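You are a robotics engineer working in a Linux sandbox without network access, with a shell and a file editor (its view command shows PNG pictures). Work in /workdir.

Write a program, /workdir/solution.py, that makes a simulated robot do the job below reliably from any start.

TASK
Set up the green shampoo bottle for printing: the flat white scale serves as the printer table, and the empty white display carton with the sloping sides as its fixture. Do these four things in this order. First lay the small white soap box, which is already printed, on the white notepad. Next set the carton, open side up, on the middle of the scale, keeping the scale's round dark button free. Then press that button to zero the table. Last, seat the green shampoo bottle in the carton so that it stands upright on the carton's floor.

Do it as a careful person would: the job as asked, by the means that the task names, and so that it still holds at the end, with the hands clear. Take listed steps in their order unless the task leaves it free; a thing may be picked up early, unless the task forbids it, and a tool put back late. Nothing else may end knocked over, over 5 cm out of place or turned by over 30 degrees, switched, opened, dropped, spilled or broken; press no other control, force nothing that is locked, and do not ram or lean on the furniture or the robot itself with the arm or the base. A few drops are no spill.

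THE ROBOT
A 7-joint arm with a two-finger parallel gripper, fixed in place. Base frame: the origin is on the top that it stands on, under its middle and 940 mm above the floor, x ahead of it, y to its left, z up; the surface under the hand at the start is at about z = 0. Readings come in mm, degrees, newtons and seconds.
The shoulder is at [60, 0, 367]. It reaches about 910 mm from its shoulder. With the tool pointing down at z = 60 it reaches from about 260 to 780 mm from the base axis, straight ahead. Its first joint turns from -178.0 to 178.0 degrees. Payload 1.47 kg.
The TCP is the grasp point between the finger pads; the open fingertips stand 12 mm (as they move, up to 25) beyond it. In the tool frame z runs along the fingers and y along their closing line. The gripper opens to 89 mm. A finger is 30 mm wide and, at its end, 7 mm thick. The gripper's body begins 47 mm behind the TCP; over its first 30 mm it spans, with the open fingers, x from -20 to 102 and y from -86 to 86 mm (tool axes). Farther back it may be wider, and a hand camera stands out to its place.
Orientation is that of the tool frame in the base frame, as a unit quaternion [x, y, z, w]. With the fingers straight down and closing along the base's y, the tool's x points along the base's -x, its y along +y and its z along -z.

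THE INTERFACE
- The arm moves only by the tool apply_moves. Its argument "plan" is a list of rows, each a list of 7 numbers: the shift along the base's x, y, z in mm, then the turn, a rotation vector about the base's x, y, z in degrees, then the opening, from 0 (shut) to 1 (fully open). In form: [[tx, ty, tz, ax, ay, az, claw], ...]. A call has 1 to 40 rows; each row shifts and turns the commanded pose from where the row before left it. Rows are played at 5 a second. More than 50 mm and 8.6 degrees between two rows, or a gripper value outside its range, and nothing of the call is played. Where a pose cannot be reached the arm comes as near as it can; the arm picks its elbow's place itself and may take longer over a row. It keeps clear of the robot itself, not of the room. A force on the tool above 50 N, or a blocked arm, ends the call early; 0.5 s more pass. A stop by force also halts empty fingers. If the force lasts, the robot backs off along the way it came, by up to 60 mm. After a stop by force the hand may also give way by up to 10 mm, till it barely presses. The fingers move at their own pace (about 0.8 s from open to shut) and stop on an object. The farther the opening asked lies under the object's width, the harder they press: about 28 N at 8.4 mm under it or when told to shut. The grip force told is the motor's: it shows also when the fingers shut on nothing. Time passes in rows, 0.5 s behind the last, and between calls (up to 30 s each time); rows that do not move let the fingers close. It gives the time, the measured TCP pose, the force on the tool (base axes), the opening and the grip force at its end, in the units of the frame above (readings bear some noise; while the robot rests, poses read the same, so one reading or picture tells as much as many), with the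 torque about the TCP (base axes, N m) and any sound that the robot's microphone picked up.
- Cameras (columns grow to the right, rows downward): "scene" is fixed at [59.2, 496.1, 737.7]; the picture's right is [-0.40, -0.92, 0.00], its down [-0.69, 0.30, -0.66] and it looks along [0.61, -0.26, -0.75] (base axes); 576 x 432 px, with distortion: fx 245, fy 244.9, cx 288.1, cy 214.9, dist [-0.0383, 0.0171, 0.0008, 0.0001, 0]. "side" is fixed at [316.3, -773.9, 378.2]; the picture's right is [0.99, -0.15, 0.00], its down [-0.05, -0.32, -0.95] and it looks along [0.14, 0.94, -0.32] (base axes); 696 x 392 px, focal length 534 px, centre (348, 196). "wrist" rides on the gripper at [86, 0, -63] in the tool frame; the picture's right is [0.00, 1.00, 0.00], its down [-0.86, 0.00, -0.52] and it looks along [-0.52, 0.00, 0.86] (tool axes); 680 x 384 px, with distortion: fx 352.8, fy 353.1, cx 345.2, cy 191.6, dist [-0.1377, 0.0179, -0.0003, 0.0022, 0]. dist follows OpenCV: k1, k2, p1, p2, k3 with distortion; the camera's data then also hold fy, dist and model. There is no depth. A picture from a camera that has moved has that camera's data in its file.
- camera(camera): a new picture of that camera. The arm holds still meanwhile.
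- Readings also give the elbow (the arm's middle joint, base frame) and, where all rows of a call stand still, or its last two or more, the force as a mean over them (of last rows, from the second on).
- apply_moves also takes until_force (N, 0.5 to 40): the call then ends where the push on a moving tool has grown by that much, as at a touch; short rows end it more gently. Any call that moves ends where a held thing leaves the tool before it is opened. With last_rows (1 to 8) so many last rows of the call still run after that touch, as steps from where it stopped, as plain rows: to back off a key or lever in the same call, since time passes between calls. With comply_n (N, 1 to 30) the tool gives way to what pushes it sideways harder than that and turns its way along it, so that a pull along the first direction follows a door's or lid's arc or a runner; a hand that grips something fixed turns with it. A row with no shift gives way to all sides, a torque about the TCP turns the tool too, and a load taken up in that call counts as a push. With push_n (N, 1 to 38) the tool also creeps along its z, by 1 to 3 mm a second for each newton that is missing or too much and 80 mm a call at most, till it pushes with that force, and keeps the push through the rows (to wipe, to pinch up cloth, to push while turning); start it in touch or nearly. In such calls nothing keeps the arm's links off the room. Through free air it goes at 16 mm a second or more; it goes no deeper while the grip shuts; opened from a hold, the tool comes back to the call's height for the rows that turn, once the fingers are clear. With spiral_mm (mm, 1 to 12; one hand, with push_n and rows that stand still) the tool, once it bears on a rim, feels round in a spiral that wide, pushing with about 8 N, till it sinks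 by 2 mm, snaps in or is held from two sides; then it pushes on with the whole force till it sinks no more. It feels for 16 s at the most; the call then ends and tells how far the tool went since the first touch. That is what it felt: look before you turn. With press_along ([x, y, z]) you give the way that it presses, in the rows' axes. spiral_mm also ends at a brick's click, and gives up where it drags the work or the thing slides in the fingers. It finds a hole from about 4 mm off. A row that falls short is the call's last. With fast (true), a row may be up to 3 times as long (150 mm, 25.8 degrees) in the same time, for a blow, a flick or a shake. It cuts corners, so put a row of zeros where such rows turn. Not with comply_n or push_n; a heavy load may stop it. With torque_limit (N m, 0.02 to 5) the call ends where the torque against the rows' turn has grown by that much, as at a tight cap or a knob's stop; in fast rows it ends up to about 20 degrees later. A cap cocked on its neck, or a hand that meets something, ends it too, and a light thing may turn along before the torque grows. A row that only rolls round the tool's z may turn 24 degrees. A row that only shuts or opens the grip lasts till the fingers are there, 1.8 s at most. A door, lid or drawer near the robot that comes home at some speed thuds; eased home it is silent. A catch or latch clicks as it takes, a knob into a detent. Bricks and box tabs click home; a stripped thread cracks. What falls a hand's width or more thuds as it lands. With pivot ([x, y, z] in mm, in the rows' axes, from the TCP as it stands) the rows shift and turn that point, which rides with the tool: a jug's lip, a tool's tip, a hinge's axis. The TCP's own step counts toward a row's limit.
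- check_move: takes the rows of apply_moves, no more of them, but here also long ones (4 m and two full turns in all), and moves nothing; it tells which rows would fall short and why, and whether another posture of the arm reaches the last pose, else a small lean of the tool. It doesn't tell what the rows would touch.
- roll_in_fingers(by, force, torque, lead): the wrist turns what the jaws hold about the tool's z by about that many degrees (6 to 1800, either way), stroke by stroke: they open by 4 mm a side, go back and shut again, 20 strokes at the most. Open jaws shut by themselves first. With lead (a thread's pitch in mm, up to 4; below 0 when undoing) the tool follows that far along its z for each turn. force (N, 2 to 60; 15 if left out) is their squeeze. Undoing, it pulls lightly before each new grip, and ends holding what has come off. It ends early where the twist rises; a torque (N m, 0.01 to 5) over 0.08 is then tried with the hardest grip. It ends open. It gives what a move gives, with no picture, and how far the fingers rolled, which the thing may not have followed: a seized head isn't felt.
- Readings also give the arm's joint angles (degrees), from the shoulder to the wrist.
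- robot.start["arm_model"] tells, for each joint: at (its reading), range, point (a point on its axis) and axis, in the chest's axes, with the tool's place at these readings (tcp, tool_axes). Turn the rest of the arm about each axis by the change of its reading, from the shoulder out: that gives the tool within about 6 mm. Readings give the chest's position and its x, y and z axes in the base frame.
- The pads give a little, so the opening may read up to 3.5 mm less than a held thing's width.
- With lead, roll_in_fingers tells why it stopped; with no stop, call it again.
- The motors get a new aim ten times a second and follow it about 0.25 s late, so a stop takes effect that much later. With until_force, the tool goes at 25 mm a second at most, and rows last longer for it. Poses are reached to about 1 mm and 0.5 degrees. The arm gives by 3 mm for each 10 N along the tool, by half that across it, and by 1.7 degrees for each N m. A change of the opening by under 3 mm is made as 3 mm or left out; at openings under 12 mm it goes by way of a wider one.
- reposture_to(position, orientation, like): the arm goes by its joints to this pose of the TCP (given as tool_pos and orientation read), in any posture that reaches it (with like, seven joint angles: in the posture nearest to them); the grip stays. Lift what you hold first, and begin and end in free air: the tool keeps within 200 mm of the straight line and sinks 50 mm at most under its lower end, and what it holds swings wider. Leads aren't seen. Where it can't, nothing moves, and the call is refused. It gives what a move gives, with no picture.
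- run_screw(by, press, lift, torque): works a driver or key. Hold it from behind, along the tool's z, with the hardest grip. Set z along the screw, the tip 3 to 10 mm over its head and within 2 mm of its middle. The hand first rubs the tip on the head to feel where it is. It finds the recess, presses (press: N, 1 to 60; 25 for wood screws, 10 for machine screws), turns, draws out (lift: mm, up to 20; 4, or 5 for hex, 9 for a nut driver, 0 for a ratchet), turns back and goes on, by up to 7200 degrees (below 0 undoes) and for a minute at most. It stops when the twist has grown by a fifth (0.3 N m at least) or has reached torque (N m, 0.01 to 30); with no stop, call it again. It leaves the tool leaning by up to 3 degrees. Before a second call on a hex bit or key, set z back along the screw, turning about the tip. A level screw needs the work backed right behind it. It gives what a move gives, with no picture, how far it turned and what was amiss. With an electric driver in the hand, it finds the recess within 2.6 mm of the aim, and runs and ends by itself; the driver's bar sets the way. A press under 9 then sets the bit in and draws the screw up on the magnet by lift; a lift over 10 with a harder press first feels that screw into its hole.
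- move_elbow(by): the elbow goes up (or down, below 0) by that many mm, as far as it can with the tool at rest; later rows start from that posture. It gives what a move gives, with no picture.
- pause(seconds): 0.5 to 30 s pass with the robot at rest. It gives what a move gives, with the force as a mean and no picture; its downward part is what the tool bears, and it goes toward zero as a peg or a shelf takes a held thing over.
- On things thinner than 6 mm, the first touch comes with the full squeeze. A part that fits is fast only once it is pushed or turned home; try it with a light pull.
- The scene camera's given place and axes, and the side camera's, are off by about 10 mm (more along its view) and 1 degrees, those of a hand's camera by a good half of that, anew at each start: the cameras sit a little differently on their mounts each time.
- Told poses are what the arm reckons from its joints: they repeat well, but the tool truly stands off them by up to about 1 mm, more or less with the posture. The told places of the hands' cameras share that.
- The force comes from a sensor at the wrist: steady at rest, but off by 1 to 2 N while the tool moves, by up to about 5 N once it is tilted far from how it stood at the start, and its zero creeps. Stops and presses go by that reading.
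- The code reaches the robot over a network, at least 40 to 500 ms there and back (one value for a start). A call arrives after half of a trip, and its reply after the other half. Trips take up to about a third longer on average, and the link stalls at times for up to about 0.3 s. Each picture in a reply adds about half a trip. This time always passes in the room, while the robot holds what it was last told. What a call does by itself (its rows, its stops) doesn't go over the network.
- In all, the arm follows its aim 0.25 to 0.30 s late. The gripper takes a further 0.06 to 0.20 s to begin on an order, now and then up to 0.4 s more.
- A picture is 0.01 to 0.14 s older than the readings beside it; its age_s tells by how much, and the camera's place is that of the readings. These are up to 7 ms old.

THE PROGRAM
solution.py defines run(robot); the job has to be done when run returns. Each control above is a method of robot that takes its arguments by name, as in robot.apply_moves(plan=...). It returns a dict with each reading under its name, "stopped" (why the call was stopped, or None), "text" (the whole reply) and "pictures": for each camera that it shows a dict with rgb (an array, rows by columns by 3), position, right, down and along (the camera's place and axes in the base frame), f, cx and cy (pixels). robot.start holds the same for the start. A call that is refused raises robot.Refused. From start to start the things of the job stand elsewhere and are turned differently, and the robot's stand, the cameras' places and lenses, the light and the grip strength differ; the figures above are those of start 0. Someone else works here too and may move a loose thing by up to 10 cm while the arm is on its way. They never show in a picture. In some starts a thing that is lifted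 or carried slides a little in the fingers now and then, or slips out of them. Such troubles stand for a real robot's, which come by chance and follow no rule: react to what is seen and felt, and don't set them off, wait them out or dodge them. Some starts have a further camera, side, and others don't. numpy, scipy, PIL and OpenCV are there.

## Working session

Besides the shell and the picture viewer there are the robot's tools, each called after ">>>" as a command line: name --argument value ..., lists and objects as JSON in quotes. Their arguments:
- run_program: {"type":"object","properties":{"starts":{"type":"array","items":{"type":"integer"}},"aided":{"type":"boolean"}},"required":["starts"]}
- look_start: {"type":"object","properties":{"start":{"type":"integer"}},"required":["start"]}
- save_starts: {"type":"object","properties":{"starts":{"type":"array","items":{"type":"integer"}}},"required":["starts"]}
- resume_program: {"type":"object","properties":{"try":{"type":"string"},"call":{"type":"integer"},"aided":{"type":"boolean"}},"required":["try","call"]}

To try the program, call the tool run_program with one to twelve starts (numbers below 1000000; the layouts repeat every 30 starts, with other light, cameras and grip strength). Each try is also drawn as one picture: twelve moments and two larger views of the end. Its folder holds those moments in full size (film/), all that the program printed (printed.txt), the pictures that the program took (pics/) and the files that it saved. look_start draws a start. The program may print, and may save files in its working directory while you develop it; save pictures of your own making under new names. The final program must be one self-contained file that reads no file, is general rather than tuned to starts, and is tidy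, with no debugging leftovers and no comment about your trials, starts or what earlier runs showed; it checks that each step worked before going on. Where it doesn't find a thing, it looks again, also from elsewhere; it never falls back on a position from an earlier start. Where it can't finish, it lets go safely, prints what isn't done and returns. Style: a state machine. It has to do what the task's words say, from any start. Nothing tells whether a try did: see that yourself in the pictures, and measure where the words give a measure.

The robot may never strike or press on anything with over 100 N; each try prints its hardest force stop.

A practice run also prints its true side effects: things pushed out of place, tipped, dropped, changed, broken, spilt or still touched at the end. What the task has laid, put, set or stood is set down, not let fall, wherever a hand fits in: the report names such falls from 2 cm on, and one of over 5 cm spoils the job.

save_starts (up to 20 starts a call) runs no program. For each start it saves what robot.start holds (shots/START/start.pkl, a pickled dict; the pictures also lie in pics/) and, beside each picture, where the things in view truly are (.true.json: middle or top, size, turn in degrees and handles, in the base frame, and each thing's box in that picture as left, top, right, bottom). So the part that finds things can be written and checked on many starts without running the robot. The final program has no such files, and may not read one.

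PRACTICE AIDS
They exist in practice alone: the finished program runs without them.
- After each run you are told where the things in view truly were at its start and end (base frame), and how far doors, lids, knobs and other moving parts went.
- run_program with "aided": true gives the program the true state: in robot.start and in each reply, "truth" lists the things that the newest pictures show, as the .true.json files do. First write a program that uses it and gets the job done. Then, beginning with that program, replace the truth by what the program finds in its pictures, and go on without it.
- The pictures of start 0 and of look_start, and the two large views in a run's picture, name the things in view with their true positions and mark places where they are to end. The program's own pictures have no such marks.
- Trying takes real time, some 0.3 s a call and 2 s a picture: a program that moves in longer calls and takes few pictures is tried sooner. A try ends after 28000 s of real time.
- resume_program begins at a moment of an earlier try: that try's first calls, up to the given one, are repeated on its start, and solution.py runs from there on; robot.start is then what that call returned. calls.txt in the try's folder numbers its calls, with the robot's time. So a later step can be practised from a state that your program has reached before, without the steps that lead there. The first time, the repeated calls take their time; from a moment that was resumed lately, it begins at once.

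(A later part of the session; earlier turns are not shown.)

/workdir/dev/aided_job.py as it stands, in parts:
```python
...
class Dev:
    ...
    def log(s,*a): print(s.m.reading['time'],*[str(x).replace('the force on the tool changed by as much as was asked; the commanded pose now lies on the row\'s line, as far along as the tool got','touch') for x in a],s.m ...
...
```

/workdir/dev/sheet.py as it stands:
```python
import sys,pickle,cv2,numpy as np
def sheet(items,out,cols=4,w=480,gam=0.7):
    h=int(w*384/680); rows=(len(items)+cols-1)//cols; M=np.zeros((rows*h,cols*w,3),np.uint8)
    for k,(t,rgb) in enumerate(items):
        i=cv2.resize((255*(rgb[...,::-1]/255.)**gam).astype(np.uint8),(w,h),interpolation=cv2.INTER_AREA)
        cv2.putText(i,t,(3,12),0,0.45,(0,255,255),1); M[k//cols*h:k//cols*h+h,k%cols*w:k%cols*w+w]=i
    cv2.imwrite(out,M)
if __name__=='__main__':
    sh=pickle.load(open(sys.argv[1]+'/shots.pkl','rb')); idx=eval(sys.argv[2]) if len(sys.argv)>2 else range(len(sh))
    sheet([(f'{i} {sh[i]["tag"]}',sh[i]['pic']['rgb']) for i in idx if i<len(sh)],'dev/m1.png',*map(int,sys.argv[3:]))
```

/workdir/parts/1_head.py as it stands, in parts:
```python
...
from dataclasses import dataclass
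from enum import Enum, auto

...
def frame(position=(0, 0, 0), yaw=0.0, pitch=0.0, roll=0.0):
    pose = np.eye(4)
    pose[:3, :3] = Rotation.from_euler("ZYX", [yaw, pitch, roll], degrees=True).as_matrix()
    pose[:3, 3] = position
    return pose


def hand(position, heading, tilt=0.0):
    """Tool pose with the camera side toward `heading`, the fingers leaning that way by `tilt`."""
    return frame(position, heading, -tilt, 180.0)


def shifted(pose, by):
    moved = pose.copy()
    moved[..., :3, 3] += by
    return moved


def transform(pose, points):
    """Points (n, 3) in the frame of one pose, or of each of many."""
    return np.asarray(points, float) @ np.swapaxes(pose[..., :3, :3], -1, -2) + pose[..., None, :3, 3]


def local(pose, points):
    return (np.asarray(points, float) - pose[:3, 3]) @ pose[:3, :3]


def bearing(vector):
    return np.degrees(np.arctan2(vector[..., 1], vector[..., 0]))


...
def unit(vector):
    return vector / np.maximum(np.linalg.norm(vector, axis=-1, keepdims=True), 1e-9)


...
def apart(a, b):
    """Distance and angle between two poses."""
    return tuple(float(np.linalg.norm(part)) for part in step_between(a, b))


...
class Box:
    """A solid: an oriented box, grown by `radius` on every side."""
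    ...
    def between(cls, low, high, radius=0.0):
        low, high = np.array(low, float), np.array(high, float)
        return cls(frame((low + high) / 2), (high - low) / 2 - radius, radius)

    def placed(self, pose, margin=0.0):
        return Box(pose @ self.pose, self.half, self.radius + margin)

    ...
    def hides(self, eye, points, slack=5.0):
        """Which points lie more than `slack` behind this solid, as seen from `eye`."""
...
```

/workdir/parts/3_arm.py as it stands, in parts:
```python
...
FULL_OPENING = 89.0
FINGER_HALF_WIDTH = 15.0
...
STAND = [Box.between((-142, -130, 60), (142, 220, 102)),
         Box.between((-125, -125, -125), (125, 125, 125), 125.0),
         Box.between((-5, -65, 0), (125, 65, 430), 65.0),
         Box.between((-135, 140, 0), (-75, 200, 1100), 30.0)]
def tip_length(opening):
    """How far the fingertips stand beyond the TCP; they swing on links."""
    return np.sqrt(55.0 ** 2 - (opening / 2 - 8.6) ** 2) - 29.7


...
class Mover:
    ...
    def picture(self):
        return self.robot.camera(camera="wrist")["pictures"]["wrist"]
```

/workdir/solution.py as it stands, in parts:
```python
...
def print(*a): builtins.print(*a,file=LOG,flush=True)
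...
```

```bash
cd /workdir; cat > parts/2_shapes.py <<'EOF'


# ---------------------------------------------------------------- the things

@dataclass
class Cue:
    """Points on a thing that should show as edges (x, y, z and a direction) or in a tint (x, y, z)."""
    kind: str
    weight: float
    points: np.ndarray


@dataclass
class Grasp:
    """A way to hold a thing: the tool's pose in the thing's frame."""
    pose: np.ndarray
    width: float
    opening: float
    cost: float


def trace(corners, step=9.0, closed=True):
    """Edge points along the line through the corners."""
    corners = np.array(corners, float)
    points = []
    for a, b in zip(corners, np.roll(corners, -1, axis=0) if closed else corners[1:]):
        count = max(round(np.linalg.norm(b - a) / step), 1)
        points += [(*(a + (i + 0.5) / count * (b - a)), *unit(b - a)) for i in range(count)]
    return np.array(points)


def rectangle(centre, width, depth, radius=0.0, step=9.0):
    corners = []
    for quarter, (i, j) in enumerate(((1, 1), (-1, 1), (-1, -1), (1, -1))):
        for angle in np.radians(90 * quarter + np.linspace(0, 90, 4 if radius else 1)):
            corners.append((i * (width / 2 - radius) + radius * np.cos(angle),
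                            j * (depth / 2 - radius) + radius * np.sin(angle), 0.0))
    return trace(np.add(corners, centre), step)


def circle(centre, radius, count=12):
    angles = np.linspace(0, 2 * np.pi, count, endpoint=False)
    outward = np.c_[np.cos(angles), np.sin(angles), np.zeros(count)]
    return np.c_[centre + radius * outward, np.cross((0, 0, 1), outward)]


def lattice(xs, ys, zs):
    return np.array([(x, y, z) for x in xs for y in ys for z in zs], float)


def block(size):
    return Box.between((-size[0] / 2, -size[1] / 2, 0), (size[0] / 2, size[1] / 2, size[2]))


def pinch(tip, heading, tilt, width, opening, cost=0.0):
    """A grasp whose fingers reach down as far as the point `tip`."""
    lean = np.radians(tilt)
    above = tip_length(width) * np.cos(lean) + FINGER_HALF_WIDTH * abs(np.sin(lean))
    return Grasp(hand(np.add(tip, (0, 0, above)), heading, tilt), width, opening, cost + 0.2 * abs(tilt))


class Shape:
    """A kind of thing, in its own frame: the origin under its middle, z up."""
    name = ""
    size = (0.0, 0.0, 0.0)
    solids = ()
    wariness = 4.0          # extra room that the arm leaves round it
    yaws = range(0, 360, 5)     # the turns that a search tries
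    convincing = 0.4        # the least match that counts as having found it

    def __str__(self):
        return self.name

    def cues(self, eye):
        """What the thing shows to a camera at `eye`, before anything is hidden."""
        raise NotImplementedError

    def hidden(self, eye, points):
        """Which of its own points the thing hides from `eye`."""
        return np.any([solid.hides(eye, points) for solid in self.solids], axis=0)

    def corners(self):
        x, y, z = self.size
        return lattice((-x / 2, x / 2), (-y / 2, y / 2), (0, z))

    def middle(self, pose):
        return transform(pose, [(0, 0, self.size[2] / 2)])[0]


class Scale(Shape):
    name, size, wariness = "scale", (170.0, 220.0, 18.0), 0.0
    solids = (block(size),)
    yaws = range(0, 360, 3)
    pan = (0.0, 18.0, 18.0)
    button, button_radius = (55.0, -86.0, 21.0), 8.8
    display, display_size = (0.0, -86.0, 18.0), (61.5, 23.5)

    def cues(self, eye):
        return [Cue("edge", 0.6, rectangle((0, 0, 16), 170, 220, 22, step=12)),
                Cue("edge", 0.25, rectangle(self.display, *self.display_size, step=7)),
                Cue("edge", 0.15, circle(np.subtract(self.button, (0, 0, 1.5)), self.button_radius))]


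class Notepad(Shape):
    name, size, wariness = "notepad", (105.0, 148.0, 6.0), 0.0
    solids = (block(size),)
    yaws = range(0, 360, 4)

    def cues(self, eye):
        return [Cue("edge", 0.65, rectangle((0, 0, 5), 105, 148)),
                Cue("red", 0.35, lattice(np.linspace(-46, 46, 12), [70], [6]))]


class Soap(Shape):
    name, size = "soap box", (92.0, 62.0, 34.0)
    solids = (block(size),)
    yaws = range(0, 360, 6)
    balls = np.c_[lattice((-38, -13, 13, 38), (-23, 0, 23), (8, 26)), np.full(24, 8.0)]

    def cues(self, eye):
        return [Cue("edge", 0.5, rectangle((0, 0, 33.5), 91, 61, step=6)),
                Cue("edge", 0.2, rectangle((0, 0, 1), 91, 61)),
                Cue("edge", 0.1, trace([(-42, -18, 34), (42, -18, 34)], closed=False)),
                Cue("blue", 0.2, np.r_[lattice(np.linspace(-40, 40, 9), (-20, -26), [34]),
                                       lattice(np.linspace(-28, 28, 9), [-2], [34])])]

    def grasps(self):
        return [pinch((0, 0, 7), heading, tilt, 62.0, FULL_OPENING)
                for heading in (0, 180) for tilt in (0, -15, 15, -30, 30, -45, 45)]


class Carton(Shape):
    name, size = "carton", (122.0, 182.0, 95.0)
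    yaws = range(0, 360, 4)
    floor = 3.0
    rim = ((-89.5, -60.0, 56.0, 89.5), (18.0, 22.0, 94.0, 94.0))     # a side wall's height along y

    def __init__(self):
        self.solids = [Box.between((-61, -91, 0), (61, 91, self.floor)),
                       Box.between((-61, 88, 0), (61, 91, 96)), Box.between((-61, -91, 0), (61, -88, 18))]
        for x in (-59.5, 59.5):
            slope = frame((x, -60, 22), roll=31.8)
            self.solids += [Box.between((x - 1.5, -91, 0), (x + 1.5, 91, 20)),
                            Box.between((x - 1.5, 56, 0), (x + 1.5, 91, 94)),
                            Box.between((-1.5, 0, -24), (1.5, 136, 0)).placed(slope),
                            Box.between((-1.5, 72, -62), (1.5, 136, 0)).placed(slope)]
        spots = [(x, y) for x in (-55, 55) for y in np.linspace(-85, 85, 8)]
        spots += [(x, y) for x in (-33, -11, 11, 33) for y in (-85, 85)]
        self.balls = np.array([(x, y, z, 7) for x, y in spots
                               for z in np.linspace(7, np.interp(y, *self.rim) - 6, 3)])

    def cues(self, eye):
        side = np.transpose(self.rim)
        rim = [(59.5, y, z) for y, z in side] + [(-59.5, y, z) for y, z in side[::-1]]
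        return [Cue("edge", 0.65, trace(rim)), Cue("edge", 0.35, rectangle((0, 0, 2), 119, 179, step=12))]

    def hidden(self, eye, points):
        return np.any([solid.hides(eye, points, 12.0) for solid in self.solids], axis=0)

    def grasps(self):
        walls = [((x, 89.5, 62), (0, 180), abs(x) / 10) for x in (0, -25, 25)]
        walls += [((x, y, z), (-90, 90), cost) for x in (-59.5, 59.5) for y, z, cost in ((62, 60, 1), (25, 44, 2))]
        return [pinch(tip, heading, tilt, 3.0, 40.0, cost) for tip, headings, cost in walls
                for heading in headings for tilt in (0, -15, 15, -30, 30, -45, 45)]


def flanks(eye, radius, heights):
    """Edge points of an upright cylinder's two sides as they are seen from `eye`."""
    spread = np.degrees(np.arccos(radius / max(np.hypot(eye[0], eye[1]), radius)))
    angles = np.radians(bearing(eye) + np.array([spread, -spread]))
    return np.array([(radius * np.cos(a), radius * np.sin(a), z, 0, 0, 1) for a in angles for z in heights])


class Bottle(Shape):
    name, size, wariness = "shampoo bottle", (58.0, 45.0, 182.0), 8.0
    solids = (Box.between((-29, -29, -20), (29, 29, 146), 26.0), Box.between((-12, -12, 120), (12, 12, 184), 9.0))
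    yaws = (0,)
    balls = np.r_[np.c_[circle((0, 0, 9), 20, 8)[:, :3], np.full(8, 9.0)],
                  [(0, 0, z, 29) for z in (30, 52, 74, 96, 118)]]

    def cues(self, eye):
        cap = np.concatenate([circle((0, 0, z), 8.5, 6)[:, :3] for z in (156, 168, 179)])
        body = np.concatenate([circle((0, 0, z), 18, 4)[:, :3] for z in range(20, 130, 15)])
        return [Cue("edge", 0.3, np.r_[circle((0, 0, 181.5), 11.8), flanks(eye, 12, range(154, 182, 6))]),
                Cue("olive", 0.4, cap), Cue("green", 0.3, body)]

    def hidden(self, eye, points):
        return np.zeros(len(points), bool)

    def grasps(self):
        return [pinch((0, 0, 151), heading, tilt, 24.0, 64.0, 10.0 * (tilt < 0))
                for heading in range(0, 360, 15) for tilt in (0, 15, 30, 45, 60, 70, -15, -30, -45)]


class Sprayer(Shape):
    """The tall spray bottle. It is looked for only so that the arm keeps away from it."""
    name, size, wariness = "spray bottle", (112.0, 112.0, 272.0), 10.0
    solids = (Box.between((-56, -56, -40), (56, 56, 285), 35.0),)
    yaws = (0,)

    def cues(self, eye):
        body = np.concatenate([circle((0, 0, z), 20, 4)[:, :3] for z in range(20, 150, 20)])
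        return [Cue("white", 0.55, body), Cue("green", 0.45, lattice((-6, 6), (-6, 6), (200, 212)))]

    def hidden(self, eye, points):
        return np.zeros(len(points), bool)


SCALE, NOTEPAD, SOAP, CARTON, BOTTLE, SPRAYER = Scale(), Notepad(), Soap(), Carton(), Bottle(), Sprayer()
EOF
cat > parts/4_vision.py <<'EOF'


# ---------------------------------------------------------------- seeing

def camera_pose(picture):
    pose = frame(picture["position"])
    axes = np.transpose([picture[axis] for axis in ("right", "down", "along")])
    pose[:3, :3] = Rotation.from_matrix(axes).as_matrix()
    return pose


def ramp(value, low, high):
    return np.clip((value - low) / (high - low), 0.0, 1.0)


def blurred(image, sigma):
    return cv2.GaussianBlur(image, (0, 0), sigma)


def gradients(image):
    return cv2.Sobel(image, -1, 1, 0), cv2.Sobel(image, -1, 0, 1)


class View:
    """One picture of the wrist camera, freed of its lens's distortion."""

    def __init__(self, picture, tool, opening):
        self.told = self.pose = camera_pose(picture)
        height, width = picture["rgb"].shape[:2]
        self.focal = np.array([picture["f"], picture.get("fy", picture["f"])])
        lens = np.array([(self.focal[0], 0, picture["cx"]), (0, self.focal[1], picture["cy"]), (0, 0, 1)])
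        straight = lens + np.outer((0.1 * width, 0.1 * height, 0), (0, 0, 1))
        self.centre = straight[:2, 2]
        maps = cv2.initUndistortRectifyMap(lens, np.array(picture.get("dist", np.zeros(5)), float), None, straight,
                                           (int(1.2 * width), int(1.2 * height)), cv2.CV_32FC1)
        self.rgb = cv2.remap(picture["rgb"].astype(np.float32), *maps, cv2.INTER_LINEAR,
                             borderMode=cv2.BORDER_REPLICATE)
        clear = cv2.remap(np.ones((height, width), np.uint8), *maps, cv2.INTER_NEAREST)
        tip = tip_length(opening)
        for side in (-1, 1):
            for reach, back, outer in ((17, 0, 10), (19, 45, 30)):
                finger = np.r_[lattice((-reach, reach), side * (opening / 2 + np.array([-2, outer])), [tip + 2 - back]),
                               lattice((-19, 19), side * (opening / 2 + np.array([-2, 30])), [tip - 60])]
                cv2.fillConvexPoly(clear, cv2.convexHull(self.project(transform(tool, finger)).astype(np.int32)), 0)
        self.clear = cv2.erode(clear, np.ones((7, 7), np.uint8), borderValue=0).astype(np.float32)
        self.images = {}

    @property
    def eye(self):
        return self.pose[:3, 3]

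    def project(self, points):
        seen = local(self.pose, points)
        return seen[..., :2] / np.maximum(seen[..., 2:], 1.0) * self.focal + self.centre

    def sample(self, image, pixels):
        """The image at pixels (rows, columns, 2); zero outside of it."""
        return cv2.remap(image, np.clip(pixels, -9, 9999).astype(np.float32), None, cv2.INTER_LINEAR)

    def shows(self, points):
        return self.sample(self.clear, self.project(points)[None])[0] > 0.5

    def _edges(self, sigma):
        """Twice the angle of the edge through each pixel, as a vector of length 1 on a clear edge."""
        red, green, blue = cv2.split(blurred(self.rgb, max(0.6 * sigma, 0.9)))
        xx = yy = xy = 0.0
        for channel in (red + green + blue, red - blue, 2 * green - red - blue):
            gx, gy = gradients(channel)
            grain = np.median((gx * gx + gy * gy)[::3, ::3][self.clear[::3, ::3] > 0]) + 0.1
            xx, yy, xy = xx + gx * gx / grain, yy + gy * gy / grain, xy + gx * gy / grain
        window = np.ones((2 * round(sigma) + 3,) * 2, np.uint8)
        strongest = cv2.dilate(xx + yy, window) + 12.0
        return 1.3 * blurred(np.dstack([yy - xx, -2 * xy]) * (self.clear / strongest)[..., None], 0.7 * sigma)

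    def _tint(self, kind, sigma):
        """How plainly each pixel has the tint, from 0 to 1."""
        red, green, blue = cv2.split(np.log(blurred(self.rgb, 1.2) + 8.0))
        clear, grey = self.clear > 0, (red + green + blue) / 3
        greenness, warmth = green - (red + blue) / 2, red - blue
        greenness -= np.median(greenness[clear])
        dark, light = np.percentile(grey[clear], (10, 90))
        warmth -= np.median(warmth[clear & (grey >= light)])
        tint = {"green": lambda: ramp(greenness, 0.04, 0.16),
                "olive": lambda: ramp(greenness, 0.06, 0.18) * ramp(warmth, -0.3, -0.12),
                "red": lambda: ramp(warmth / 2 - greenness, 0.08, 0.35),
                "blue": lambda: ramp(-warmth, 0.06, 0.18) * ramp(grey, dark + 0.3, dark + 0.6),
                "white": lambda: ramp(grey, dark + 0.4, dark + 0.8) * ramp(-np.abs(greenness), -0.12, -0.06)}[kind]()
        return blurred((tint * self.clear).astype(np.float32), 0.5 * sigma)

    def response(self, kind, points, directions, blur, distance):
        """How well the picture agrees with each cue point; `blur` is the leeway in mm at `distance`."""
        sigma = 1.4 ** round(np.log(max(blur * self.focal[0] / distance, 1.0)) / np.log(1.4))
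        if (kind, sigma) not in self.images:
            self.images[kind, sigma] = self._edges(sigma) if kind == "edge" else self._tint(kind, sigma)
        pixels = self.project(points)
        found = self.sample(self.images[kind, sigma], pixels)
        if kind != "edge":
            return found
        x, y = np.moveaxis(unit(self.project(points + directions) - pixels), -1, 0)
        return found[..., 0] * (x * x - y * y) + found[..., 1] * 2 * x * y


class Match:
    """Rates poses of a shape near `pose` by the cues that the views should show of it."""

    def __init__(self, shape, pose, views, solids):
        self.parts, seen = [], 0.0
        for view in views:
            eye = local(pose, view.eye)
            shares = []
            for number, cue in enumerate(shape.cues(eye)):
                points = transform(pose, cue.points[:, :3])
                visible = view.shows(points) & ~shape.hidden(eye, cue.points[:, :3])
                for solid in solids:
                    visible &= ~solid.hides(view.eye, points)
                shares.append(visible.mean())
                if visible.any():
                    self.parts.append((view, number, cue, cue.points[visible], np.linalg.norm(eye)))
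            seen = seen + np.array(shares)
        self.seen = seen                    # for each cue, how many full views of it there are
        self.cover = float(np.minimum(seen, 1.0) @ [cue.weight for cue in shape.cues(eye)])

    def __call__(self, poses, blur):
        total = np.zeros(len(poses))
        for view, number, cue, points, distance in self.parts:
            directions = points[:, 3:] @ poses[:, :3, :3].transpose(0, 2, 1) if cue.kind == "edge" else None
            found = view.response(cue.kind, transform(poses, points[:, :3]), directions, blur, distance)
            total += cue.weight * found.sum(axis=1) / len(cue.points) / max(self.seen[number], 0.3)
        return total


FLAT, LEVEL, LOOSE = (0, 1, 5), (0, 1, 2, 5), (0, 1, 2, 3, 4, 5)     # the ways in which a fit may move a thing


def fit(shape, pose, views, solids, freedom=FLAT, blurs=(4.0, 2.0, 1.0)):
    """The best matching pose near `pose`, and its match."""
    freedom = [axis for axis in freedom if axis < 5 or len(shape.yaws) > 1]
    moves = np.array([move for move in product((0, -1, 1), repeat=len(freedom)) if np.count_nonzero(move) <= 2])
    steps = np.zeros((len(moves), 6))
    steps[:, freedom] = moves
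    middle, lever = frame((0, 0, shape.size[2] / 2)), np.linalg.norm(shape.size) / 2.5
    for blur in blurs:
        match = Match(shape, pose, views, solids)
        for length in (0.6 * blur, 0.25 * blur):
            nudges = np.tile(np.eye(4), (len(steps), 1, 1))
            nudges[:, :3, :3] = Rotation.from_rotvec(length * steps[:, 3:] / lever).as_matrix()
            nudges = middle @ shifted(nudges, length * steps[:, :3]) @ np.linalg.inv(middle)
            for _ in range(10):
                best = np.argmax(match(pose @ nudges, blur))
                if best == 0:
                    break
                pose = pose @ nudges[best]
    return pose, float(Match(shape, pose, views, solids)(pose[None], 1.5)[0])


def search(shape, views, centre, reach, count=4, cell=4.0):
    """The likeliest upright poses of the shape within `reach` of `centre`, at the height of `centre`."""
    cues = shape.cues(np.array([0.0, 0.0, 1000.0]))
    rim = int(np.hypot(*shape.size[:2]) / 2 / cell) + 2
    span = int(reach / cell)
    marks = cell * np.arange(-span - rim, span + rim + 1)
    plane = centre + np.stack(np.broadcast_arrays(marks[None, :], marks[:, None], 0.0), axis=-1)

    @cache
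    def evidence(kind, height):
        points, total, number = plane + (0, 0, height), 0.0, 0.6
        for view in views:
            distance = 1.15 * abs(view.eye[2] - points[0, 0, 2]) + 1.0
            directions = [(1, 0, 0), (0.7, 0.7, 0)] if kind == "edge" else [None]
            total = total + np.array([view.response(kind, points, way, cell, distance) for way in directions])
            number = number + view.sample(view.clear, view.project(points))
        return (total / number).astype(np.float32)

    size = 2 * span + 1
    best, best_yaw = np.full((size, size), -np.inf, np.float32), np.zeros((size, size))
    for yaw in shape.yaws:
        total, turn = np.zeros((size, size), np.float32), frame(yaw=yaw)
        for cue in cues:
            for point in cue.points:
                x, y, z = turn[:3, :3] @ point[:3]
                weights = [1.0]
                if cue.kind == "edge":
                    angle = np.radians(2 * (bearing(point[3:]) + yaw))
                    weights = np.hypot(*point[3:5]) * np.array([np.cos(angle), np.sin(angle)])
                row, column = rim + round(y / cell), rim + round(x / cell)
                for weight, layer in zip(weights, evidence(cue.kind, 8 * (z // 8) + 3)):
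                    total += np.float32(weight * cue.weight / len(cue.points)) * layer[row:row + size, column:column + size]
        best_yaw[total > best] = yaw
        best = np.maximum(best, total)
    rows, columns = np.nonzero(best == cv2.dilate(best, np.ones((7, 7), np.uint8)))
    top = np.argsort(-best[rows, columns])[:count]
    return [frame(plane[rim + i, rim + j], best_yaw[i, j]) for i, j in zip(rows[top], columns[top])]
EOF
sed -i 's/^from enum import Enum, auto/from enum import Enum, auto\nfrom functools import cache\nfrom itertools import product/' parts/1_head.py
cat > dev/lib.py <<'EOF'
import sys,pickle,time,glob,os
exec(''.join(open('/workdir/parts/'+n).read() for n in ('1_head.py','2_shapes.py','3_arm.py','4_vision.py','5_plan.py')))
np.set_printoptions(precision=2,suppress=True,linewidth=220)
NAMES={'scale':SCALE,'notepad':NOTEPAD,'soap box':SOAP,'carton':CARTON,'shampoo bottle':BOTTLE,'spray bottle':SPRAYER}
def load(run): return pickle.load(open(f'/workdir/runs/{run}/shots.pkl','rb'))
def tpose(t): return frame((*t['centre'][:2],t['foot_top_z'][0]),t['yaw'])
def tool(s):
    p=frame(s['read']['tool_pos']); p[:3,:3]=Rotation.from_quat(s['read']['orientation']).as_matrix(); return p
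def mkview(s): return View(s['pic'],tool(s),float(np.clip(s['read']['opening'],0,89)))
def known(s): return {NAMES[k]:tpose(t) for k,t in s['known'].items() if k in NAMES and 'yaw' in t and 'foot_top_z' in t}
def err(p,t,sym=360):
    d=p[:3,3]-t[:3,3]; a=(bearing(p[:3,0])-bearing(t[:3,0])+sym/2)%sym-sym/2
    return f'd {d.round(1)} yaw {a:5.1f} tilt {np.degrees(np.arccos(min(p[2,2],1))):.1f}'
def draw(v,items,gain=1.4):
    im=np.clip(255*(v.rgb/255*gain)**.75,0,255).astype(np.uint8)[...,::-1].copy(); im[v.clear==0]//=2
    for sh,p,col in items:
        eye=local(p,v.eye)
        for c in sh.cues(eye):
            h=sh.hidden(eye,c.points[:,:3])
            for u in v.project(transform(p,c.points[~h,:3])):
                if np.abs(u).max()<3000: cv2.circle(im,(int(u[0]*16),int(u[1]*16)),14,col,-1,cv2.LINE_AA,4)
    return im
def mosaic(ims,cols,w,out='/workdir/dev/m1.png'):
    ims=[cv2.resize(i,(w,int(w*i.shape[0]/i.shape[1])),interpolation=cv2.INTER_AREA) for i in ims]
    while len(ims)%cols: ims.append(ims[0]*0)
    cv2.imwrite(out,np.vstack([np.hstack(ims[i:i+cols]) for i in range(0,len(ims),cols)]))
RUNS=['005_start0','006_start1','006_start3','006_start5','006_start6','006_start10']
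EOF
cat > dev/v3.py <<'EOF'
exec(open('/workdir/dev/lib.py').read())
sh=load('006_start1'); ims=[]
for i in (6,18,26,35):
    v=mkview(sh[i]); ims.append(draw(v,[(s,p,(0,255,255)) for s,p in known(sh[i]).items()]))
    for sg in (1,2.7):
        e=v._edges(sg); m=np.hypot(e[...,0],e[...,1]); h=(np.degrees(np.arctan2(e[...,1],e[...,0]))%360/2)
        ims.append(cv2.cvtColor(np.dstack([h,h*0+200,np.clip(m*255,0,255)]).astype(np.uint8),cv2.COLOR_HSV2BGR))
mosaic(ims,3,640)
EOF
python dev/v3.py
```

```text
(no output)
```

View /workdir/dev/m1.png

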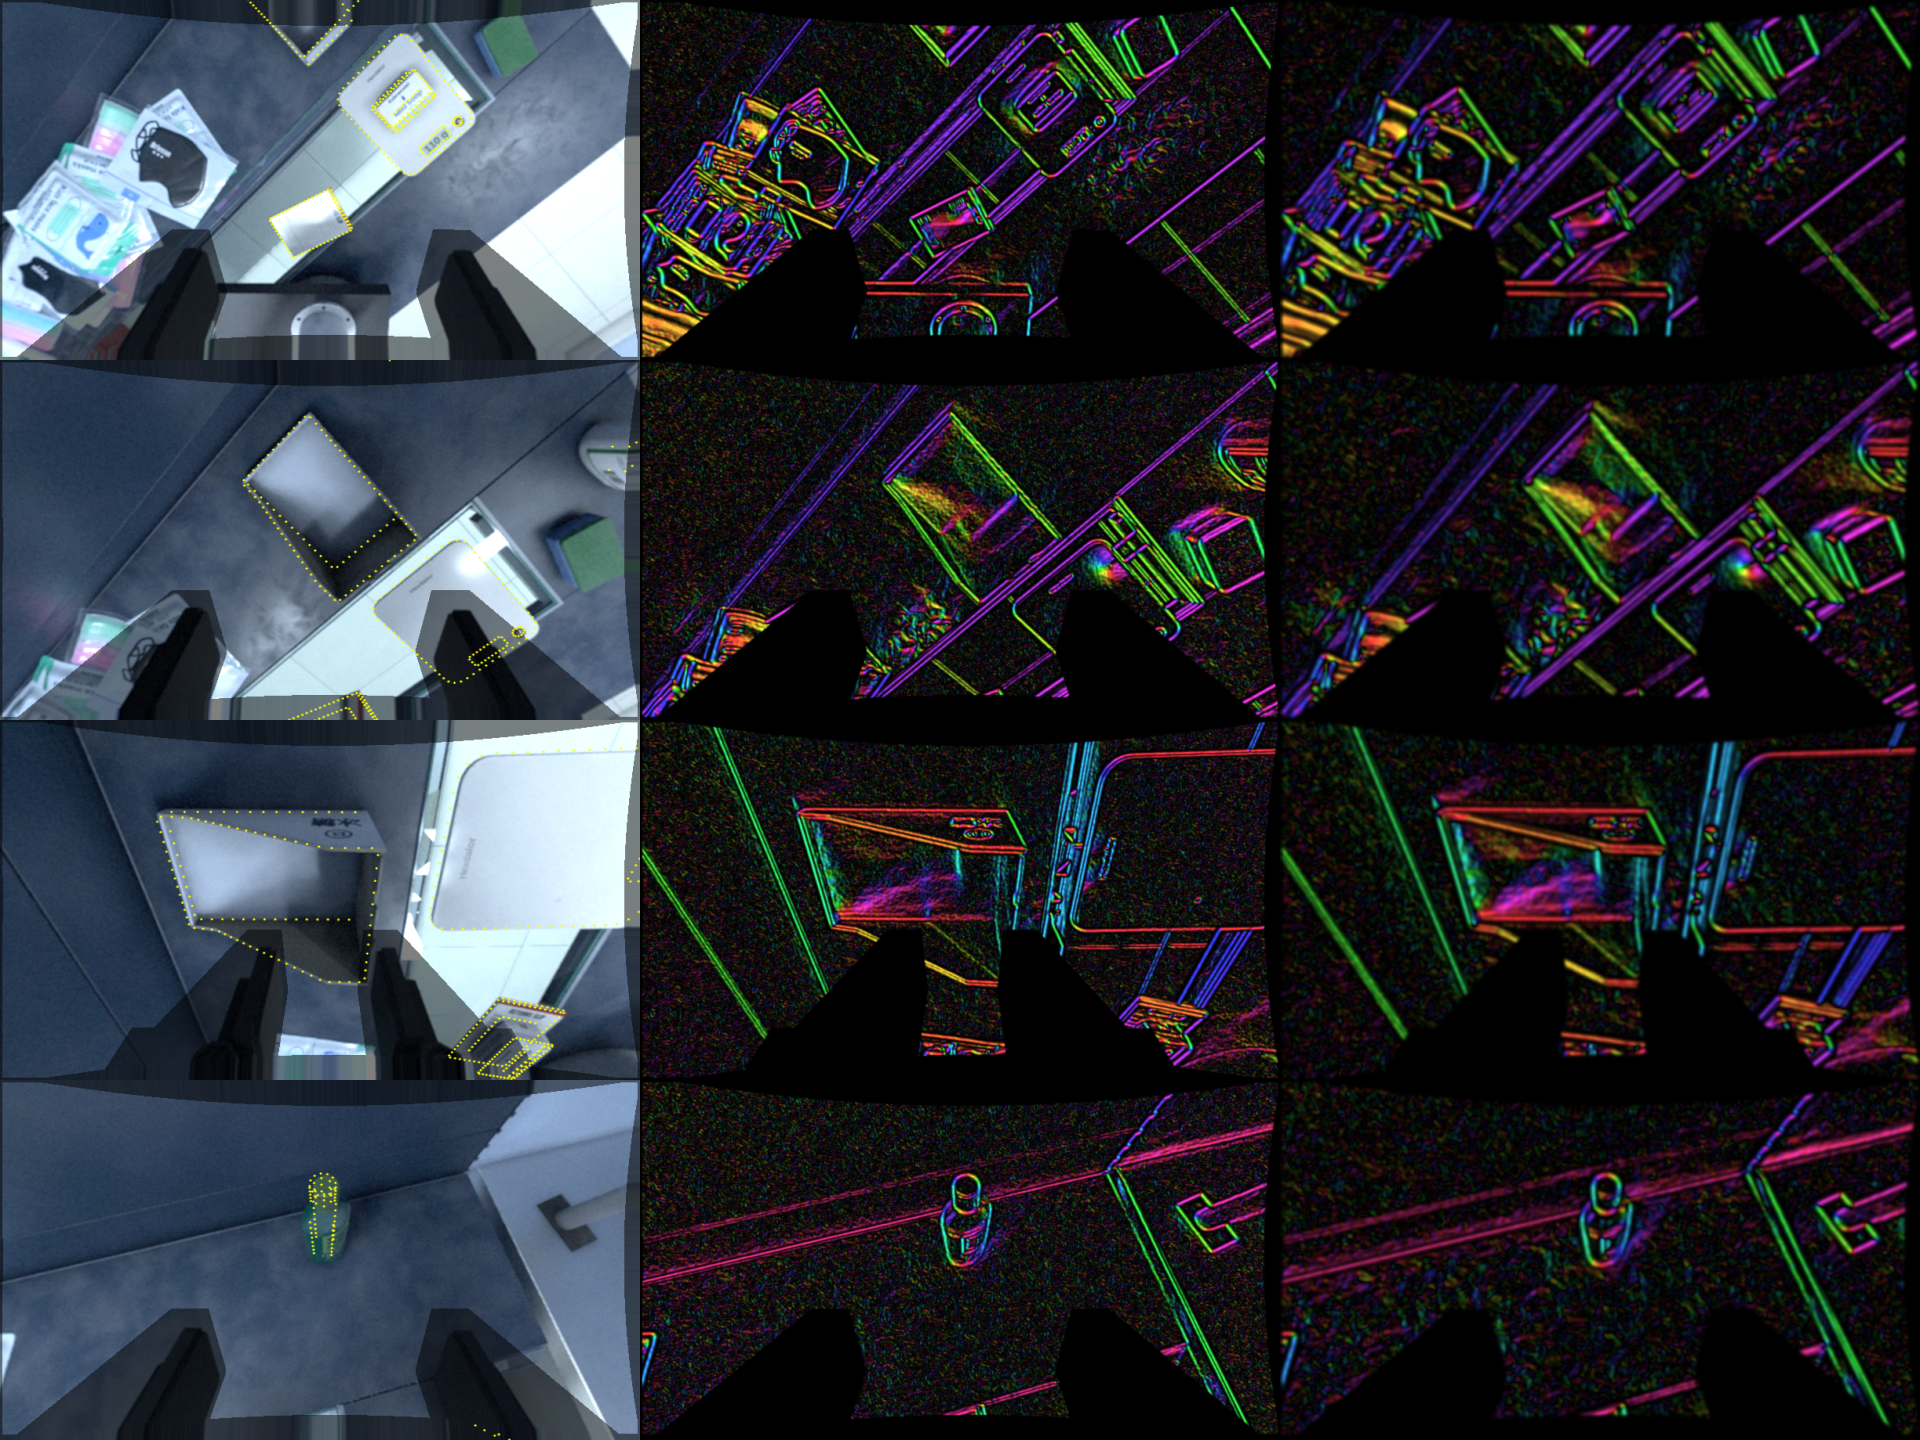

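```bash
cd /workdir; python - <<'EOF'
import re
s=open('parts/4_vision.py').read()
a=s.index("        tip = tip_length(opening)\n"); b=s.index("        self.clear = cv2.erode")
s=s[:a]+'''        for side in (-1, 1):
            finger = np.concatenate([lattice((-17, 17), side * (opening / 2 + np.array([-2, thickness])),
                                             [tip_length(opening) - back]) for back, thickness in ((-1, 9), (55, 14))])
            cv2.fillConvexPoly(clear, cv2.convexHull(self.project(transform(tool, finger)).astype(np.int32)), 0)
'''+s[b:]
s=s.replace('''    def __init__(self, picture, tool, opening):
        self.told = self.pose = camera_pose(picture)
''','''    def __init__(self, picture, mount, tool, opening):
        self.told = camera_pose(picture)
        self.pose = self.told @ mount
''')
s+='''

def calibrate(views, scale, mount):
    """The camera's true seat against its told one, from how the scale shows in each view.

    Returns that correction and the scale's pose, or None if too few views agree."""
    corners = lattice((-85, 85), (-110, 110), [18])

    def unpack(x):
        seat = frame(x[:3])
        seat[:3, :3] = Rotation.from_rotvec(x[3:6], degrees=True).as_matrix()
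        return seat, frame((x[6], x[7], 0.0), x[8])

    x = np.r_[mount[:3, 3], Rotation.from_matrix(mount[:3, :3]).as_rotvec(degrees=True), scale[:2, 3], bearing(scale[:3, 0])]
    for reach in (24.0, 8.0, 0.0):
        sightings = []
        for view in views:
            if Match(SCALE, scale, [view], STAND).cover > 0.65:
                guess = search(SCALE, [view], scale[:3, 3], reach, count=1, cell=3.0)[0] if reach else scale
                pose, match = fit(SCALE, guess, [view], STAND, LEVEL, blurs=(3.0, 1.5, 0.8))
                if match > SCALE.convincing and apart(pose, scale)[1] < 8.0:
                    sightings.append((view, view.project(transform(pose, corners))))
        if len(sightings) < 2:
            return None

        def misfit(x):
            seat, pose = unpack(x)
            for view in views:
                view.pose = view.told @ seat
            gaps = [view.project(transform(pose, corners)) - pixels for view, pixels in sightings]
            return np.r_[np.ravel(gaps), x[:3] / 10.0, x[3:6] / 1.2]

        x = least_squares(misfit, x, loss="soft_l1", f_scale=0.7).x
        print(reach,len(sightings),x,np.abs(misfit(x)[:-6]).mean())
        mount, scale = unpack(x)
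    return mount, scale
'''
open('parts/4_vision.py','w').write(s)
s=open('dev/lib.py').read().replace("def mkview(s): return View(s['pic'],tool(s)","def mkview(s,mount=np.eye(4)): return View(s['pic'],mount,tool(s)")
open('dev/lib.py','w').write(s)
EOF
cat > dev/v4.py <<'EOF'
exec(open('/workdir/dev/lib.py').read())
mounts={}
for run in RUNS:
    sh=load(run); K=known(sh[10]); t0=time.time()
    views=[mkview(s) for s in sh if s['tag'] in 'AB']
    c=search(SCALE,views,np.array([400.,0,0]),750,count=5,cell=6.0); print(run,'search',round(time.time()-t0,1))
    for p in c:
        sc=[fit(SCALE,p,[v],STAND,FLAT,blurs=(8,4,2))[1] for v in views if Match(SCALE,p,[v],STAND).cover>0.65]
        print('  ',err(p,K[SCALE]),np.array(sc))
    views+=[mkview(s) for s in sh if s['tag']=='scale']
    t0=time.time(); m,p=calibrate(views,c[0],np.eye(4)); print('  cal',err(p,K[SCALE]),round(time.time()-t0,1)); mounts[run]=m
pickle.dump(mounts,open('/workdir/dev/mounts.pkl','wb'))
EOF
python dev/v4.py
```

```text
005_start0 search 3.8
   d [ 4. 17.  0.] yaw   0.0 tilt 0.0 [0.66 0.32 0.64 0.57]
   d [-716.  707.    0.] yaw -90.0 tilt 0.0 [0.4  0.31]
   d [-722.  737.    0.] yaw   0.0 tilt 0.0 [0.5  0.39]
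   d [ -2. -19.   0.] yaw  90.0 tilt 0.0 [0.46 0.45 0.34 0.43 0.39]
   d [-248.  659.    0.] yaw -81.0 tilt 0.0 [0.28 0.37 0.32]
24.0 5 [   4.7    -3.22    9.52    0.05    0.61   -0.47  516.85 -189.37  -44.83] 0.30475252326352054
8.0 5 [   4.47   -3.31    9.59    0.04    0.64   -0.46  516.91 -189.37  -44.83] 0.2591643200790624
0.0 5 [   4.35   -3.34    9.61    0.04    0.64   -0.47  516.98 -189.31  -44.8 ] 0.27576163323605485
  cal d [1.  1.7 0. ] yaw   0.2 tilt 0.0 10.1
006_start1 search 3.5
   d [ 3. -1.  0.] yaw   0.0 tilt 0.0 [0.84 0.75 0.87]
   d [-393.  803.    0.] yaw -78.0 tilt 0.0 [0.42 0.44 0.44]
   d [ 27. -31.   0.] yaw   0.0 tilt 0.0 [0.47 0.4  0.45]
   d [-693.  695.    0.] yaw -90.0 tilt 0.0 [0.47 0.38]
   d [-423.  761.    0.] yaw -81.0 tilt 0.0 [0.35 0.43 0.33]
24.0 5 [  -2.18   -3.52    1.     -0.28    0.09   -0.42  481.99 -156.38  -44.94] 0.27901108648584805
8.0 5 [  -2.08   -3.8     1.11   -0.32    0.08   -0.43  481.92 -156.34  -44.87] 0.27396547154896284
0.0 5 [  -2.12   -3.79    1.05   -0.32    0.07   -0.41  481.97 -156.32  -44.91] 0.24450784095133607
  cal d [ 1.  -1.3  0. ] yaw   0.1 tilt 0.0 9.0
006_start3 search 3.8
   d [-8.  2.  0.] yaw   0.0 tilt 0.0 [0.63 0.81 0.81 0.51]
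   d [ 16. -22.   0.] yaw  90.0 tilt 0.0 [0.33 0.33 0.49 0.4  0.33]
   d [34.  2.  0.] yaw   0.0 tilt 0.0 [0.4  0.42 0.51 0.42 0.28]
   d [-176.   14.    0.] yaw -177.0 tilt 0.0 [0.37 0.38]
   d [-164.   44.    0.] yaw  90.0 tilt 0.0 [0.35 0.37 0.3 ]
24.0 6 [ -1.98  -7.43  -5.19   0.01   0.5   -0.29 451.47 129.81   0.03] 0.5629281763461605
8.0 7 [ -2.77  -5.82  -5.81   0.22   0.62  -0.31 451.63 129.5    0.13] 0.26128678299822156
0.0 7 [ -3.05  -5.58  -5.95   0.25   0.65  -0.3  451.62 129.55   0.15] 0.2559118585488816
  cal d [ 1.6 -0.4  0. ] yaw   0.2 tilt 0.0 11.7
006_start5 search 4.5
   d [ 8. -6.  0.] yaw  -0.0 tilt 0.0 [0.82 0.78]
   d [290. 864.   0.] yaw -78.0 tilt 0.0 [0.39 0.41 0.36]
   d [ -16. 1002.    0.] yaw -87.0 tilt 0.0 [0.37 0.4 ]
   d [236. 852.   0.] yaw -81.0 tilt 0.0 [0.34 0.33 0.3 ]
   d [266. 834.   0.] yaw  15.0 tilt 0.0 [0.32 0.31 0.36 0.26]
24.0 4 [   3.12   -0.14    0.91   -0.7     0.24    0.13  229.48 -301.85  -89.79] 0.3727339028053085
8.0 4 [   2.65   -1.11    1.01   -0.83    0.3     0.16  229.39 -301.68  -89.83] 0.1938962941724478
0.0 4 [   2.44   -1.27    1.15   -0.85    0.32    0.16  229.36 -301.58  -89.8 ] 0.16185660790660705
  cal d [-0.6 -1.6  0. ] yaw   0.2 tilt 0.0 5.7
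006_start6 search 3.8
   d [0. 3. 0.] yaw   0.0 tilt 0.0 [0.79 0.78 0.63]
   d [ -6. -33.   0.] yaw  90.0 tilt 0.0 [0.39 0.36]
   d [30.  3.  0.] yaw -90.0 tilt 0.0 [0.28 0.32 0.32]
   d [ 30. -33.   0.] yaw   0.0 tilt 0.0 [0.42 0.35]
   d [ 168. -165.    0.] yaw -90.0 tilt 0.0 [0.23 0.35 0.29 0.33]
24.0 5 [  2.77  -2.99   1.3   -0.17  -0.17   0.14 302.4   21.44 -44.7 ] 0.29338876508585726
8.0 5 [  3.13  -3.39   1.52  -0.22  -0.22   0.16 302.36  21.4  -44.71] 0.3093710991080556
0.0 5 [  2.96  -3.14   1.58  -0.16  -0.21   0.11 302.56  21.49 -44.6 ] 0.24134068885548032
  cal d [-1.4  0.5  0. ] yaw   0.4 tilt 0.0 6.3
006_start10 search 2.6
   d [16.  4.  0.] yaw  -3.0 tilt 0.0 [0.71 0.74 0.8 ]
   d [ 28. -20.   0.] yaw  90.0 tilt 0.0 [0.38 0.4  0.36]
   d [28. 34.  0.] yaw  90.0 tilt 0.0 [0.35 0.38 0.35]
   d [-596.  298.    0.] yaw   6.0 tilt 0.0 [0.47 0.41]
   d [238. -68.   0.] yaw -96.0 tilt 0.0 [0.27 0.29 0.28]
24.0 5 [  6.54   4.13  -0.66  -0.55  -0.15  -0.13 751.07  79.18  -0.28] 0.4224273263368595
8.0 5 [  6.76   3.43  -0.73  -0.63  -0.18  -0.14 750.99  79.47  -0.28] 0.31448388500892827
0.0 5 [  6.52   3.24  -0.72  -0.66  -0.17  -0.14 750.86  79.49  -0.31] 0.2851763182265376
  cal d [ 0.9 -0.5  0. ] yaw  -0.3 tilt 0.0 6.3
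```

```bash
cd /workdir; sed -i '/print(reach,len/d' parts/4_vision.py; cat > dev/v5.py <<'EOF'
exec(open('/workdir/dev/lib.py').read())
mounts=pickle.load(open('/workdir/dev/mounts.pkl','rb'))
for run in RUNS:
    sh=load(run); K=known(sh[10]); print(run)
    views=[mkview(s,mounts[run]) for s in sh if s['tag'] in ('A','B','scale')]
    for shape,centre,reach in ((SOAP,transform(K[SCALE],[SCALE.pan])[0],200),(NOTEPAD,(400,0,0),750),(CARTON,(400,0,0),750),(BOTTLE,(400,0,0),750),(SPRAYER,(400,0,0),750)):
        t0=time.time(); c=search(shape,views,np.array(centre,float),reach); t1=time.time()
        r=sorted([fit(shape,p,views,STAND) for p in c],key=lambda x:-x[1])
        print(f'  {shape.name:15s} {t1-t0:.1f}+{time.time()-t1:.1f}s',err(r[0][0],K[shape]),np.array([x[1] for x in r]),'dist',[int(apart(x[0],K[shape])[0]) for x in r],'seen',Match(shape,r[0][0],views,STAND).seen)
EOF
python dev/v5.py
```

```text
005_start0
  soap box        1.8+4.1s d [0.5 1.3 0. ] yaw  -0.0 tilt 0.0 [0.65 0.38 0.36 0.32] dist [1, 46, 193, 171] seen [7.34 2.41 7.11 7.19]
  notepad         4.6+1.3s d [0.9 2.3 0. ] yaw  -0.3 tilt 0.0 [0.8  0.49 0.47 0.42] dist [2, 698, 593, 141] seen [3.46 3.33]
  carton          21.1+1.2s d [ 0.1 -1.5  0. ] yaw  -0.4 tilt 0.0 [0.56 0.35 0.26 0.23] dist [1, 829, 469, 774] seen [6.01 5.1 ]
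  shampoo bottle  10.3+2.0s d [0.9 2.5 0. ] yaw  46.0 tilt 0.0 [0.87 0.35 0.31 0.25] dist [2, 960, 542, 577] seen [3.   3.   3.91]
  spray bottle    5.5+0.9s d [6.8 5.8 0. ] yaw -55.0 tilt 0.0 [0.97 0.76 0.69 0.66] dist [8, 916, 864, 848] seen [3. 3.]
006_start1
  soap box        1.4+2.4s d [ 0.6 -1.1  0. ] yaw  -0.3 tilt 0.0 [0.69 0.4  0.32 0.25] dist [1, 48, 196, 254] seen [7.04 2.29 7.   7.  ]
  notepad         3.8+1.2s d [ 1.5 -1.2  0. ] yaw  -0.2 tilt 0.0 [0.65 0.47 0.44 0.41] dist [1, 699, 803, 794] seen [4.02 5.  ]
  carton          18.8+2.0s d [ 3.3 -0.3  0. ] yaw   0.4 tilt 0.0 [0.55 0.38 0.29 0.26] dist [3, 950, 918, 224] seen [6.   4.48]
  shampoo bottle  10.2+1.9s d [ 1.2 -1.4  0. ] yaw  22.0 tilt 0.0 [0.9  0.47 0.27 0.25] dist [1, 1137, 756, 380] seen [3.   3.   3.19]
  spray bottle    4.3+1.0s d [4.6 2.9 0. ] yaw -55.0 tilt 0.0 [0.98 0.78 0.72 0.69] dist [5, 1204, 905, 836] seen [3.21 3.  ]
006_start3
  soap box        1.7+3.3s d [ 1.6 -0.5  0. ] yaw  -0.3 tilt 0.0 [0.64 0.34 0.3  0.3 ] dist [1, 178, 25, 211] seen [6.88 2.38 7.   7.  ]
  notepad         4.7+1.1s d [ 1.8 -0.4  0. ] yaw   0.6 tilt 0.0 [0.85 0.44 0.43 0.35] dist [1, 141, 526, 144] seen [4.02 4.67]
  carton          22.0+2.0s d [1.9 0.7 0. ] yaw  -0.4 tilt 0.0 [0.58 0.28 0.24 0.23] dist [2, 337, 299, 167] seen [5.81 4.24]
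  shampoo bottle  10.4+2.0s d [ 2.  -0.1  0. ] yaw -23.0 tilt 0.0 [0.91 0.41 0.26 0.24] dist [2, 530, 439, 331] seen [2.64 2.83 3.97]
  spray bottle    4.9+1.0s d [0.8 1.5 0. ] yaw -100.0 tilt 0.0 [0.96 0.95 0.9  0.78] dist [1, 770, 805, 33] seen [4.82 2.  ]
006_start5
  soap box        1.8+3.4s d [-0.8 -1.9  0. ] yaw   0.3 tilt 0.0 [0.65 0.39 0.32 0.31] dist [2, 48, 60, 204] seen [5.32 1.56 5.33 5.41]
  notepad         5.4+1.6s d [-0.5 -2.   0. ] yaw   0.2 tilt 0.0 [0.8  0.41 0.4  0.38] dist [2, 530, 142, 616] seen [3.91 3.67]
  carton          18.7+1.6s d [ 1.1 -2.5  0. ] yaw   0.3 tilt 0.0 [0.64 0.32 0.3  0.27] dist [2, 866, 972, 260] seen [5.14 3.22]
  shampoo bottle  12.5+2.0s d [ 0.9 -1.9  0. ] yaw -64.0 tilt 0.0 [0.91 0.29 0.29 0.28] dist [2, 313, 782, 756] seen [2.82 2.94 3.56]
  spray bottle    5.4+1.2s d [0.8 0.1 0. ] yaw -10.0 tilt 0.0 [0.94 0.71 0.7  0.69] dist [0, 885, 805, 933] seen [2.68 2.  ]
006_start6
  soap box        2.1+3.7s d [-1.9 -0.1  0. ] yaw   0.3 tilt 0.0 [0.63 0.34 0.32 0.29] dist [1, 202, 198, 241] seen [4.18 2.47 4.67 4.33]
  notepad         5.2+1.3s d [1091.1 -678.1    0. ] yaw  71.3 tilt 0.0 [0.6  0.49 0.42 0.39] dist [1284, 1279, 1260, 1305] seen [1.64 2.5 ]
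  carton          23.8+2.0s d [-0.5 -0.8  0. ] yaw   0.3 tilt 0.0 [0.59 0.29 0.27 0.27] dist [0, 213, 332, 204] seen [5.27 3.78]
  shampoo bottle  13.2+2.2s d [-1.   2.2  0. ] yaw -130.0 tilt 0.0 [0.89 0.55 0.4  0.31] dist [2, 832, 759, 416] seen [3. 3. 4.]
  spray bottle    5.1+1.3s d [-2.5  6.2  0. ] yaw -55.0 tilt 0.0 [0.87 0.85 0.83 0.7 ] dist [6, 794, 796, 25] seen [5.79 6.  ]
006_start10
  soap box        2.0+3.5s d [-0.2 -1.3  0. ] yaw   0.0 tilt 0.0 [0.62 0.37 0.33 0.31] dist [1, 187, 119, 48] seen [6.24 3.38 5.78 5.85]
  notepad         5.0+0.9s d [-0.5 -0.1  0. ] yaw   0.3 tilt 0.0 [0.72 0.45 0.39 0.38] dist [0, 141, 601, 679] seen [3.41 3.  ]
  carton          21.2+1.8s d [ 2.  -0.7  0. ] yaw  -0.6 tilt 0.0 [0.55 0.31 0.29 0.27] dist [2, 605, 600, 593] seen [3.84 3.84]
  shampoo bottle  9.7+1.6s d [-0.1 -2.8  0. ] yaw -112.0 tilt 0.0 [0.86 0.48 0.26 0.24] dist [2, 721, 682, 546] seen [2.05 2.11 3.  ]
  spray bottle    4.2+0.7s d [ 6.9 -2.8  0. ] yaw -100.0 tilt 0.0 [0.96 0.84 0.83 0.8 ] dist [7, 863, 838, 930] seen [4.39 0.88]
```

```bash
cd /workdir; cat > dev/v6.py <<'EOF'
exec(open('/workdir/dev/lib.py').read())
mounts=pickle.load(open('/workdir/dev/mounts.pkl','rb'))
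ims=[];rows=[]
for run in RUNS:
    sh=load(run); K=known(sh[10]); print(run)
    views=[mkview(s,mounts[run]) for s in sh if s['tag'] in ('A','B','scale')]
    S=K[SCALE]; ys=np.arange(380,470,2.); zs=np.arange(420,-20,-2.); xs=np.linspace(-900,400,40)
    tot=0
    for v in views:
        P=transform(S,np.array([(x,y,z) for z in zs for y in ys for x in xs])).reshape(-1,len(xs),3)
        tot=tot+v.response('edge',P,S[:3,0],2,500).sum(1).reshape(len(zs),len(ys))
    ims.append(cv2.resize(np.clip(tot/tot.max()*255,0,255).astype(np.uint8),None,fx=4,fy=4,interpolation=cv2.INTER_NEAREST))
    for lo,hi in ((-20,20),(340,420)):
        m=(zs>lo)&(zs<hi); i,j=np.unravel_index(tot[m].argmax(),tot[m].shape); print('  ',zs[m][i],ys[j],tot[m].max())
    best=sorted(views,key=lambda v:-Match(SPRAYER,K[SPRAYER],[v],[]).cover)[:2]
    col=[]
    for v in best:
        u=v.project(transform(K[SPRAYER],[(0,0,140)]))[0]; im=draw(v,[(SPRAYER,K[SPRAYER],(0,0,255))],1.1)
        col.append(cv2.resize(cv2.getRectSubPix(im,(220,220),tuple(map(float,u))),(300,300),interpolation=cv2.INTER_CUBIC))
    rows.append(np.vstack(col))
cv2.imwrite('/workdir/dev/m2.png',np.hstack(ims)); cv2.imwrite('/workdir/dev/m1.png',np.hstack(rows))
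EOF
python dev/v6.py; python dev/sheet.py runs/006_start6 "range(0,8)" 4 460; mv dev/m1.png dev/m3.png; python dev/v6.py >/dev/null
```

```text
005_start0
   4.0 416.0 51.92813103025311
   382.0 436.0 29.41233015914566
006_start1
   0.0 416.0 72.87298606816682
   354.0 460.0 32.966906115591826
006_start3
   0.0 416.0 51.05203827048743
   382.0 436.0 20.242093877496806
006_start5
   -2.0 418.0 94.20206215048565
   384.0 434.0 36.25444693386242
006_start6
   0.0 416.0 85.87135203027943
   382.0 436.0 31.59079935903027
006_start10
   0.0 416.0 37.32375854130788
   378.0 442.0 20.45014775118898
```

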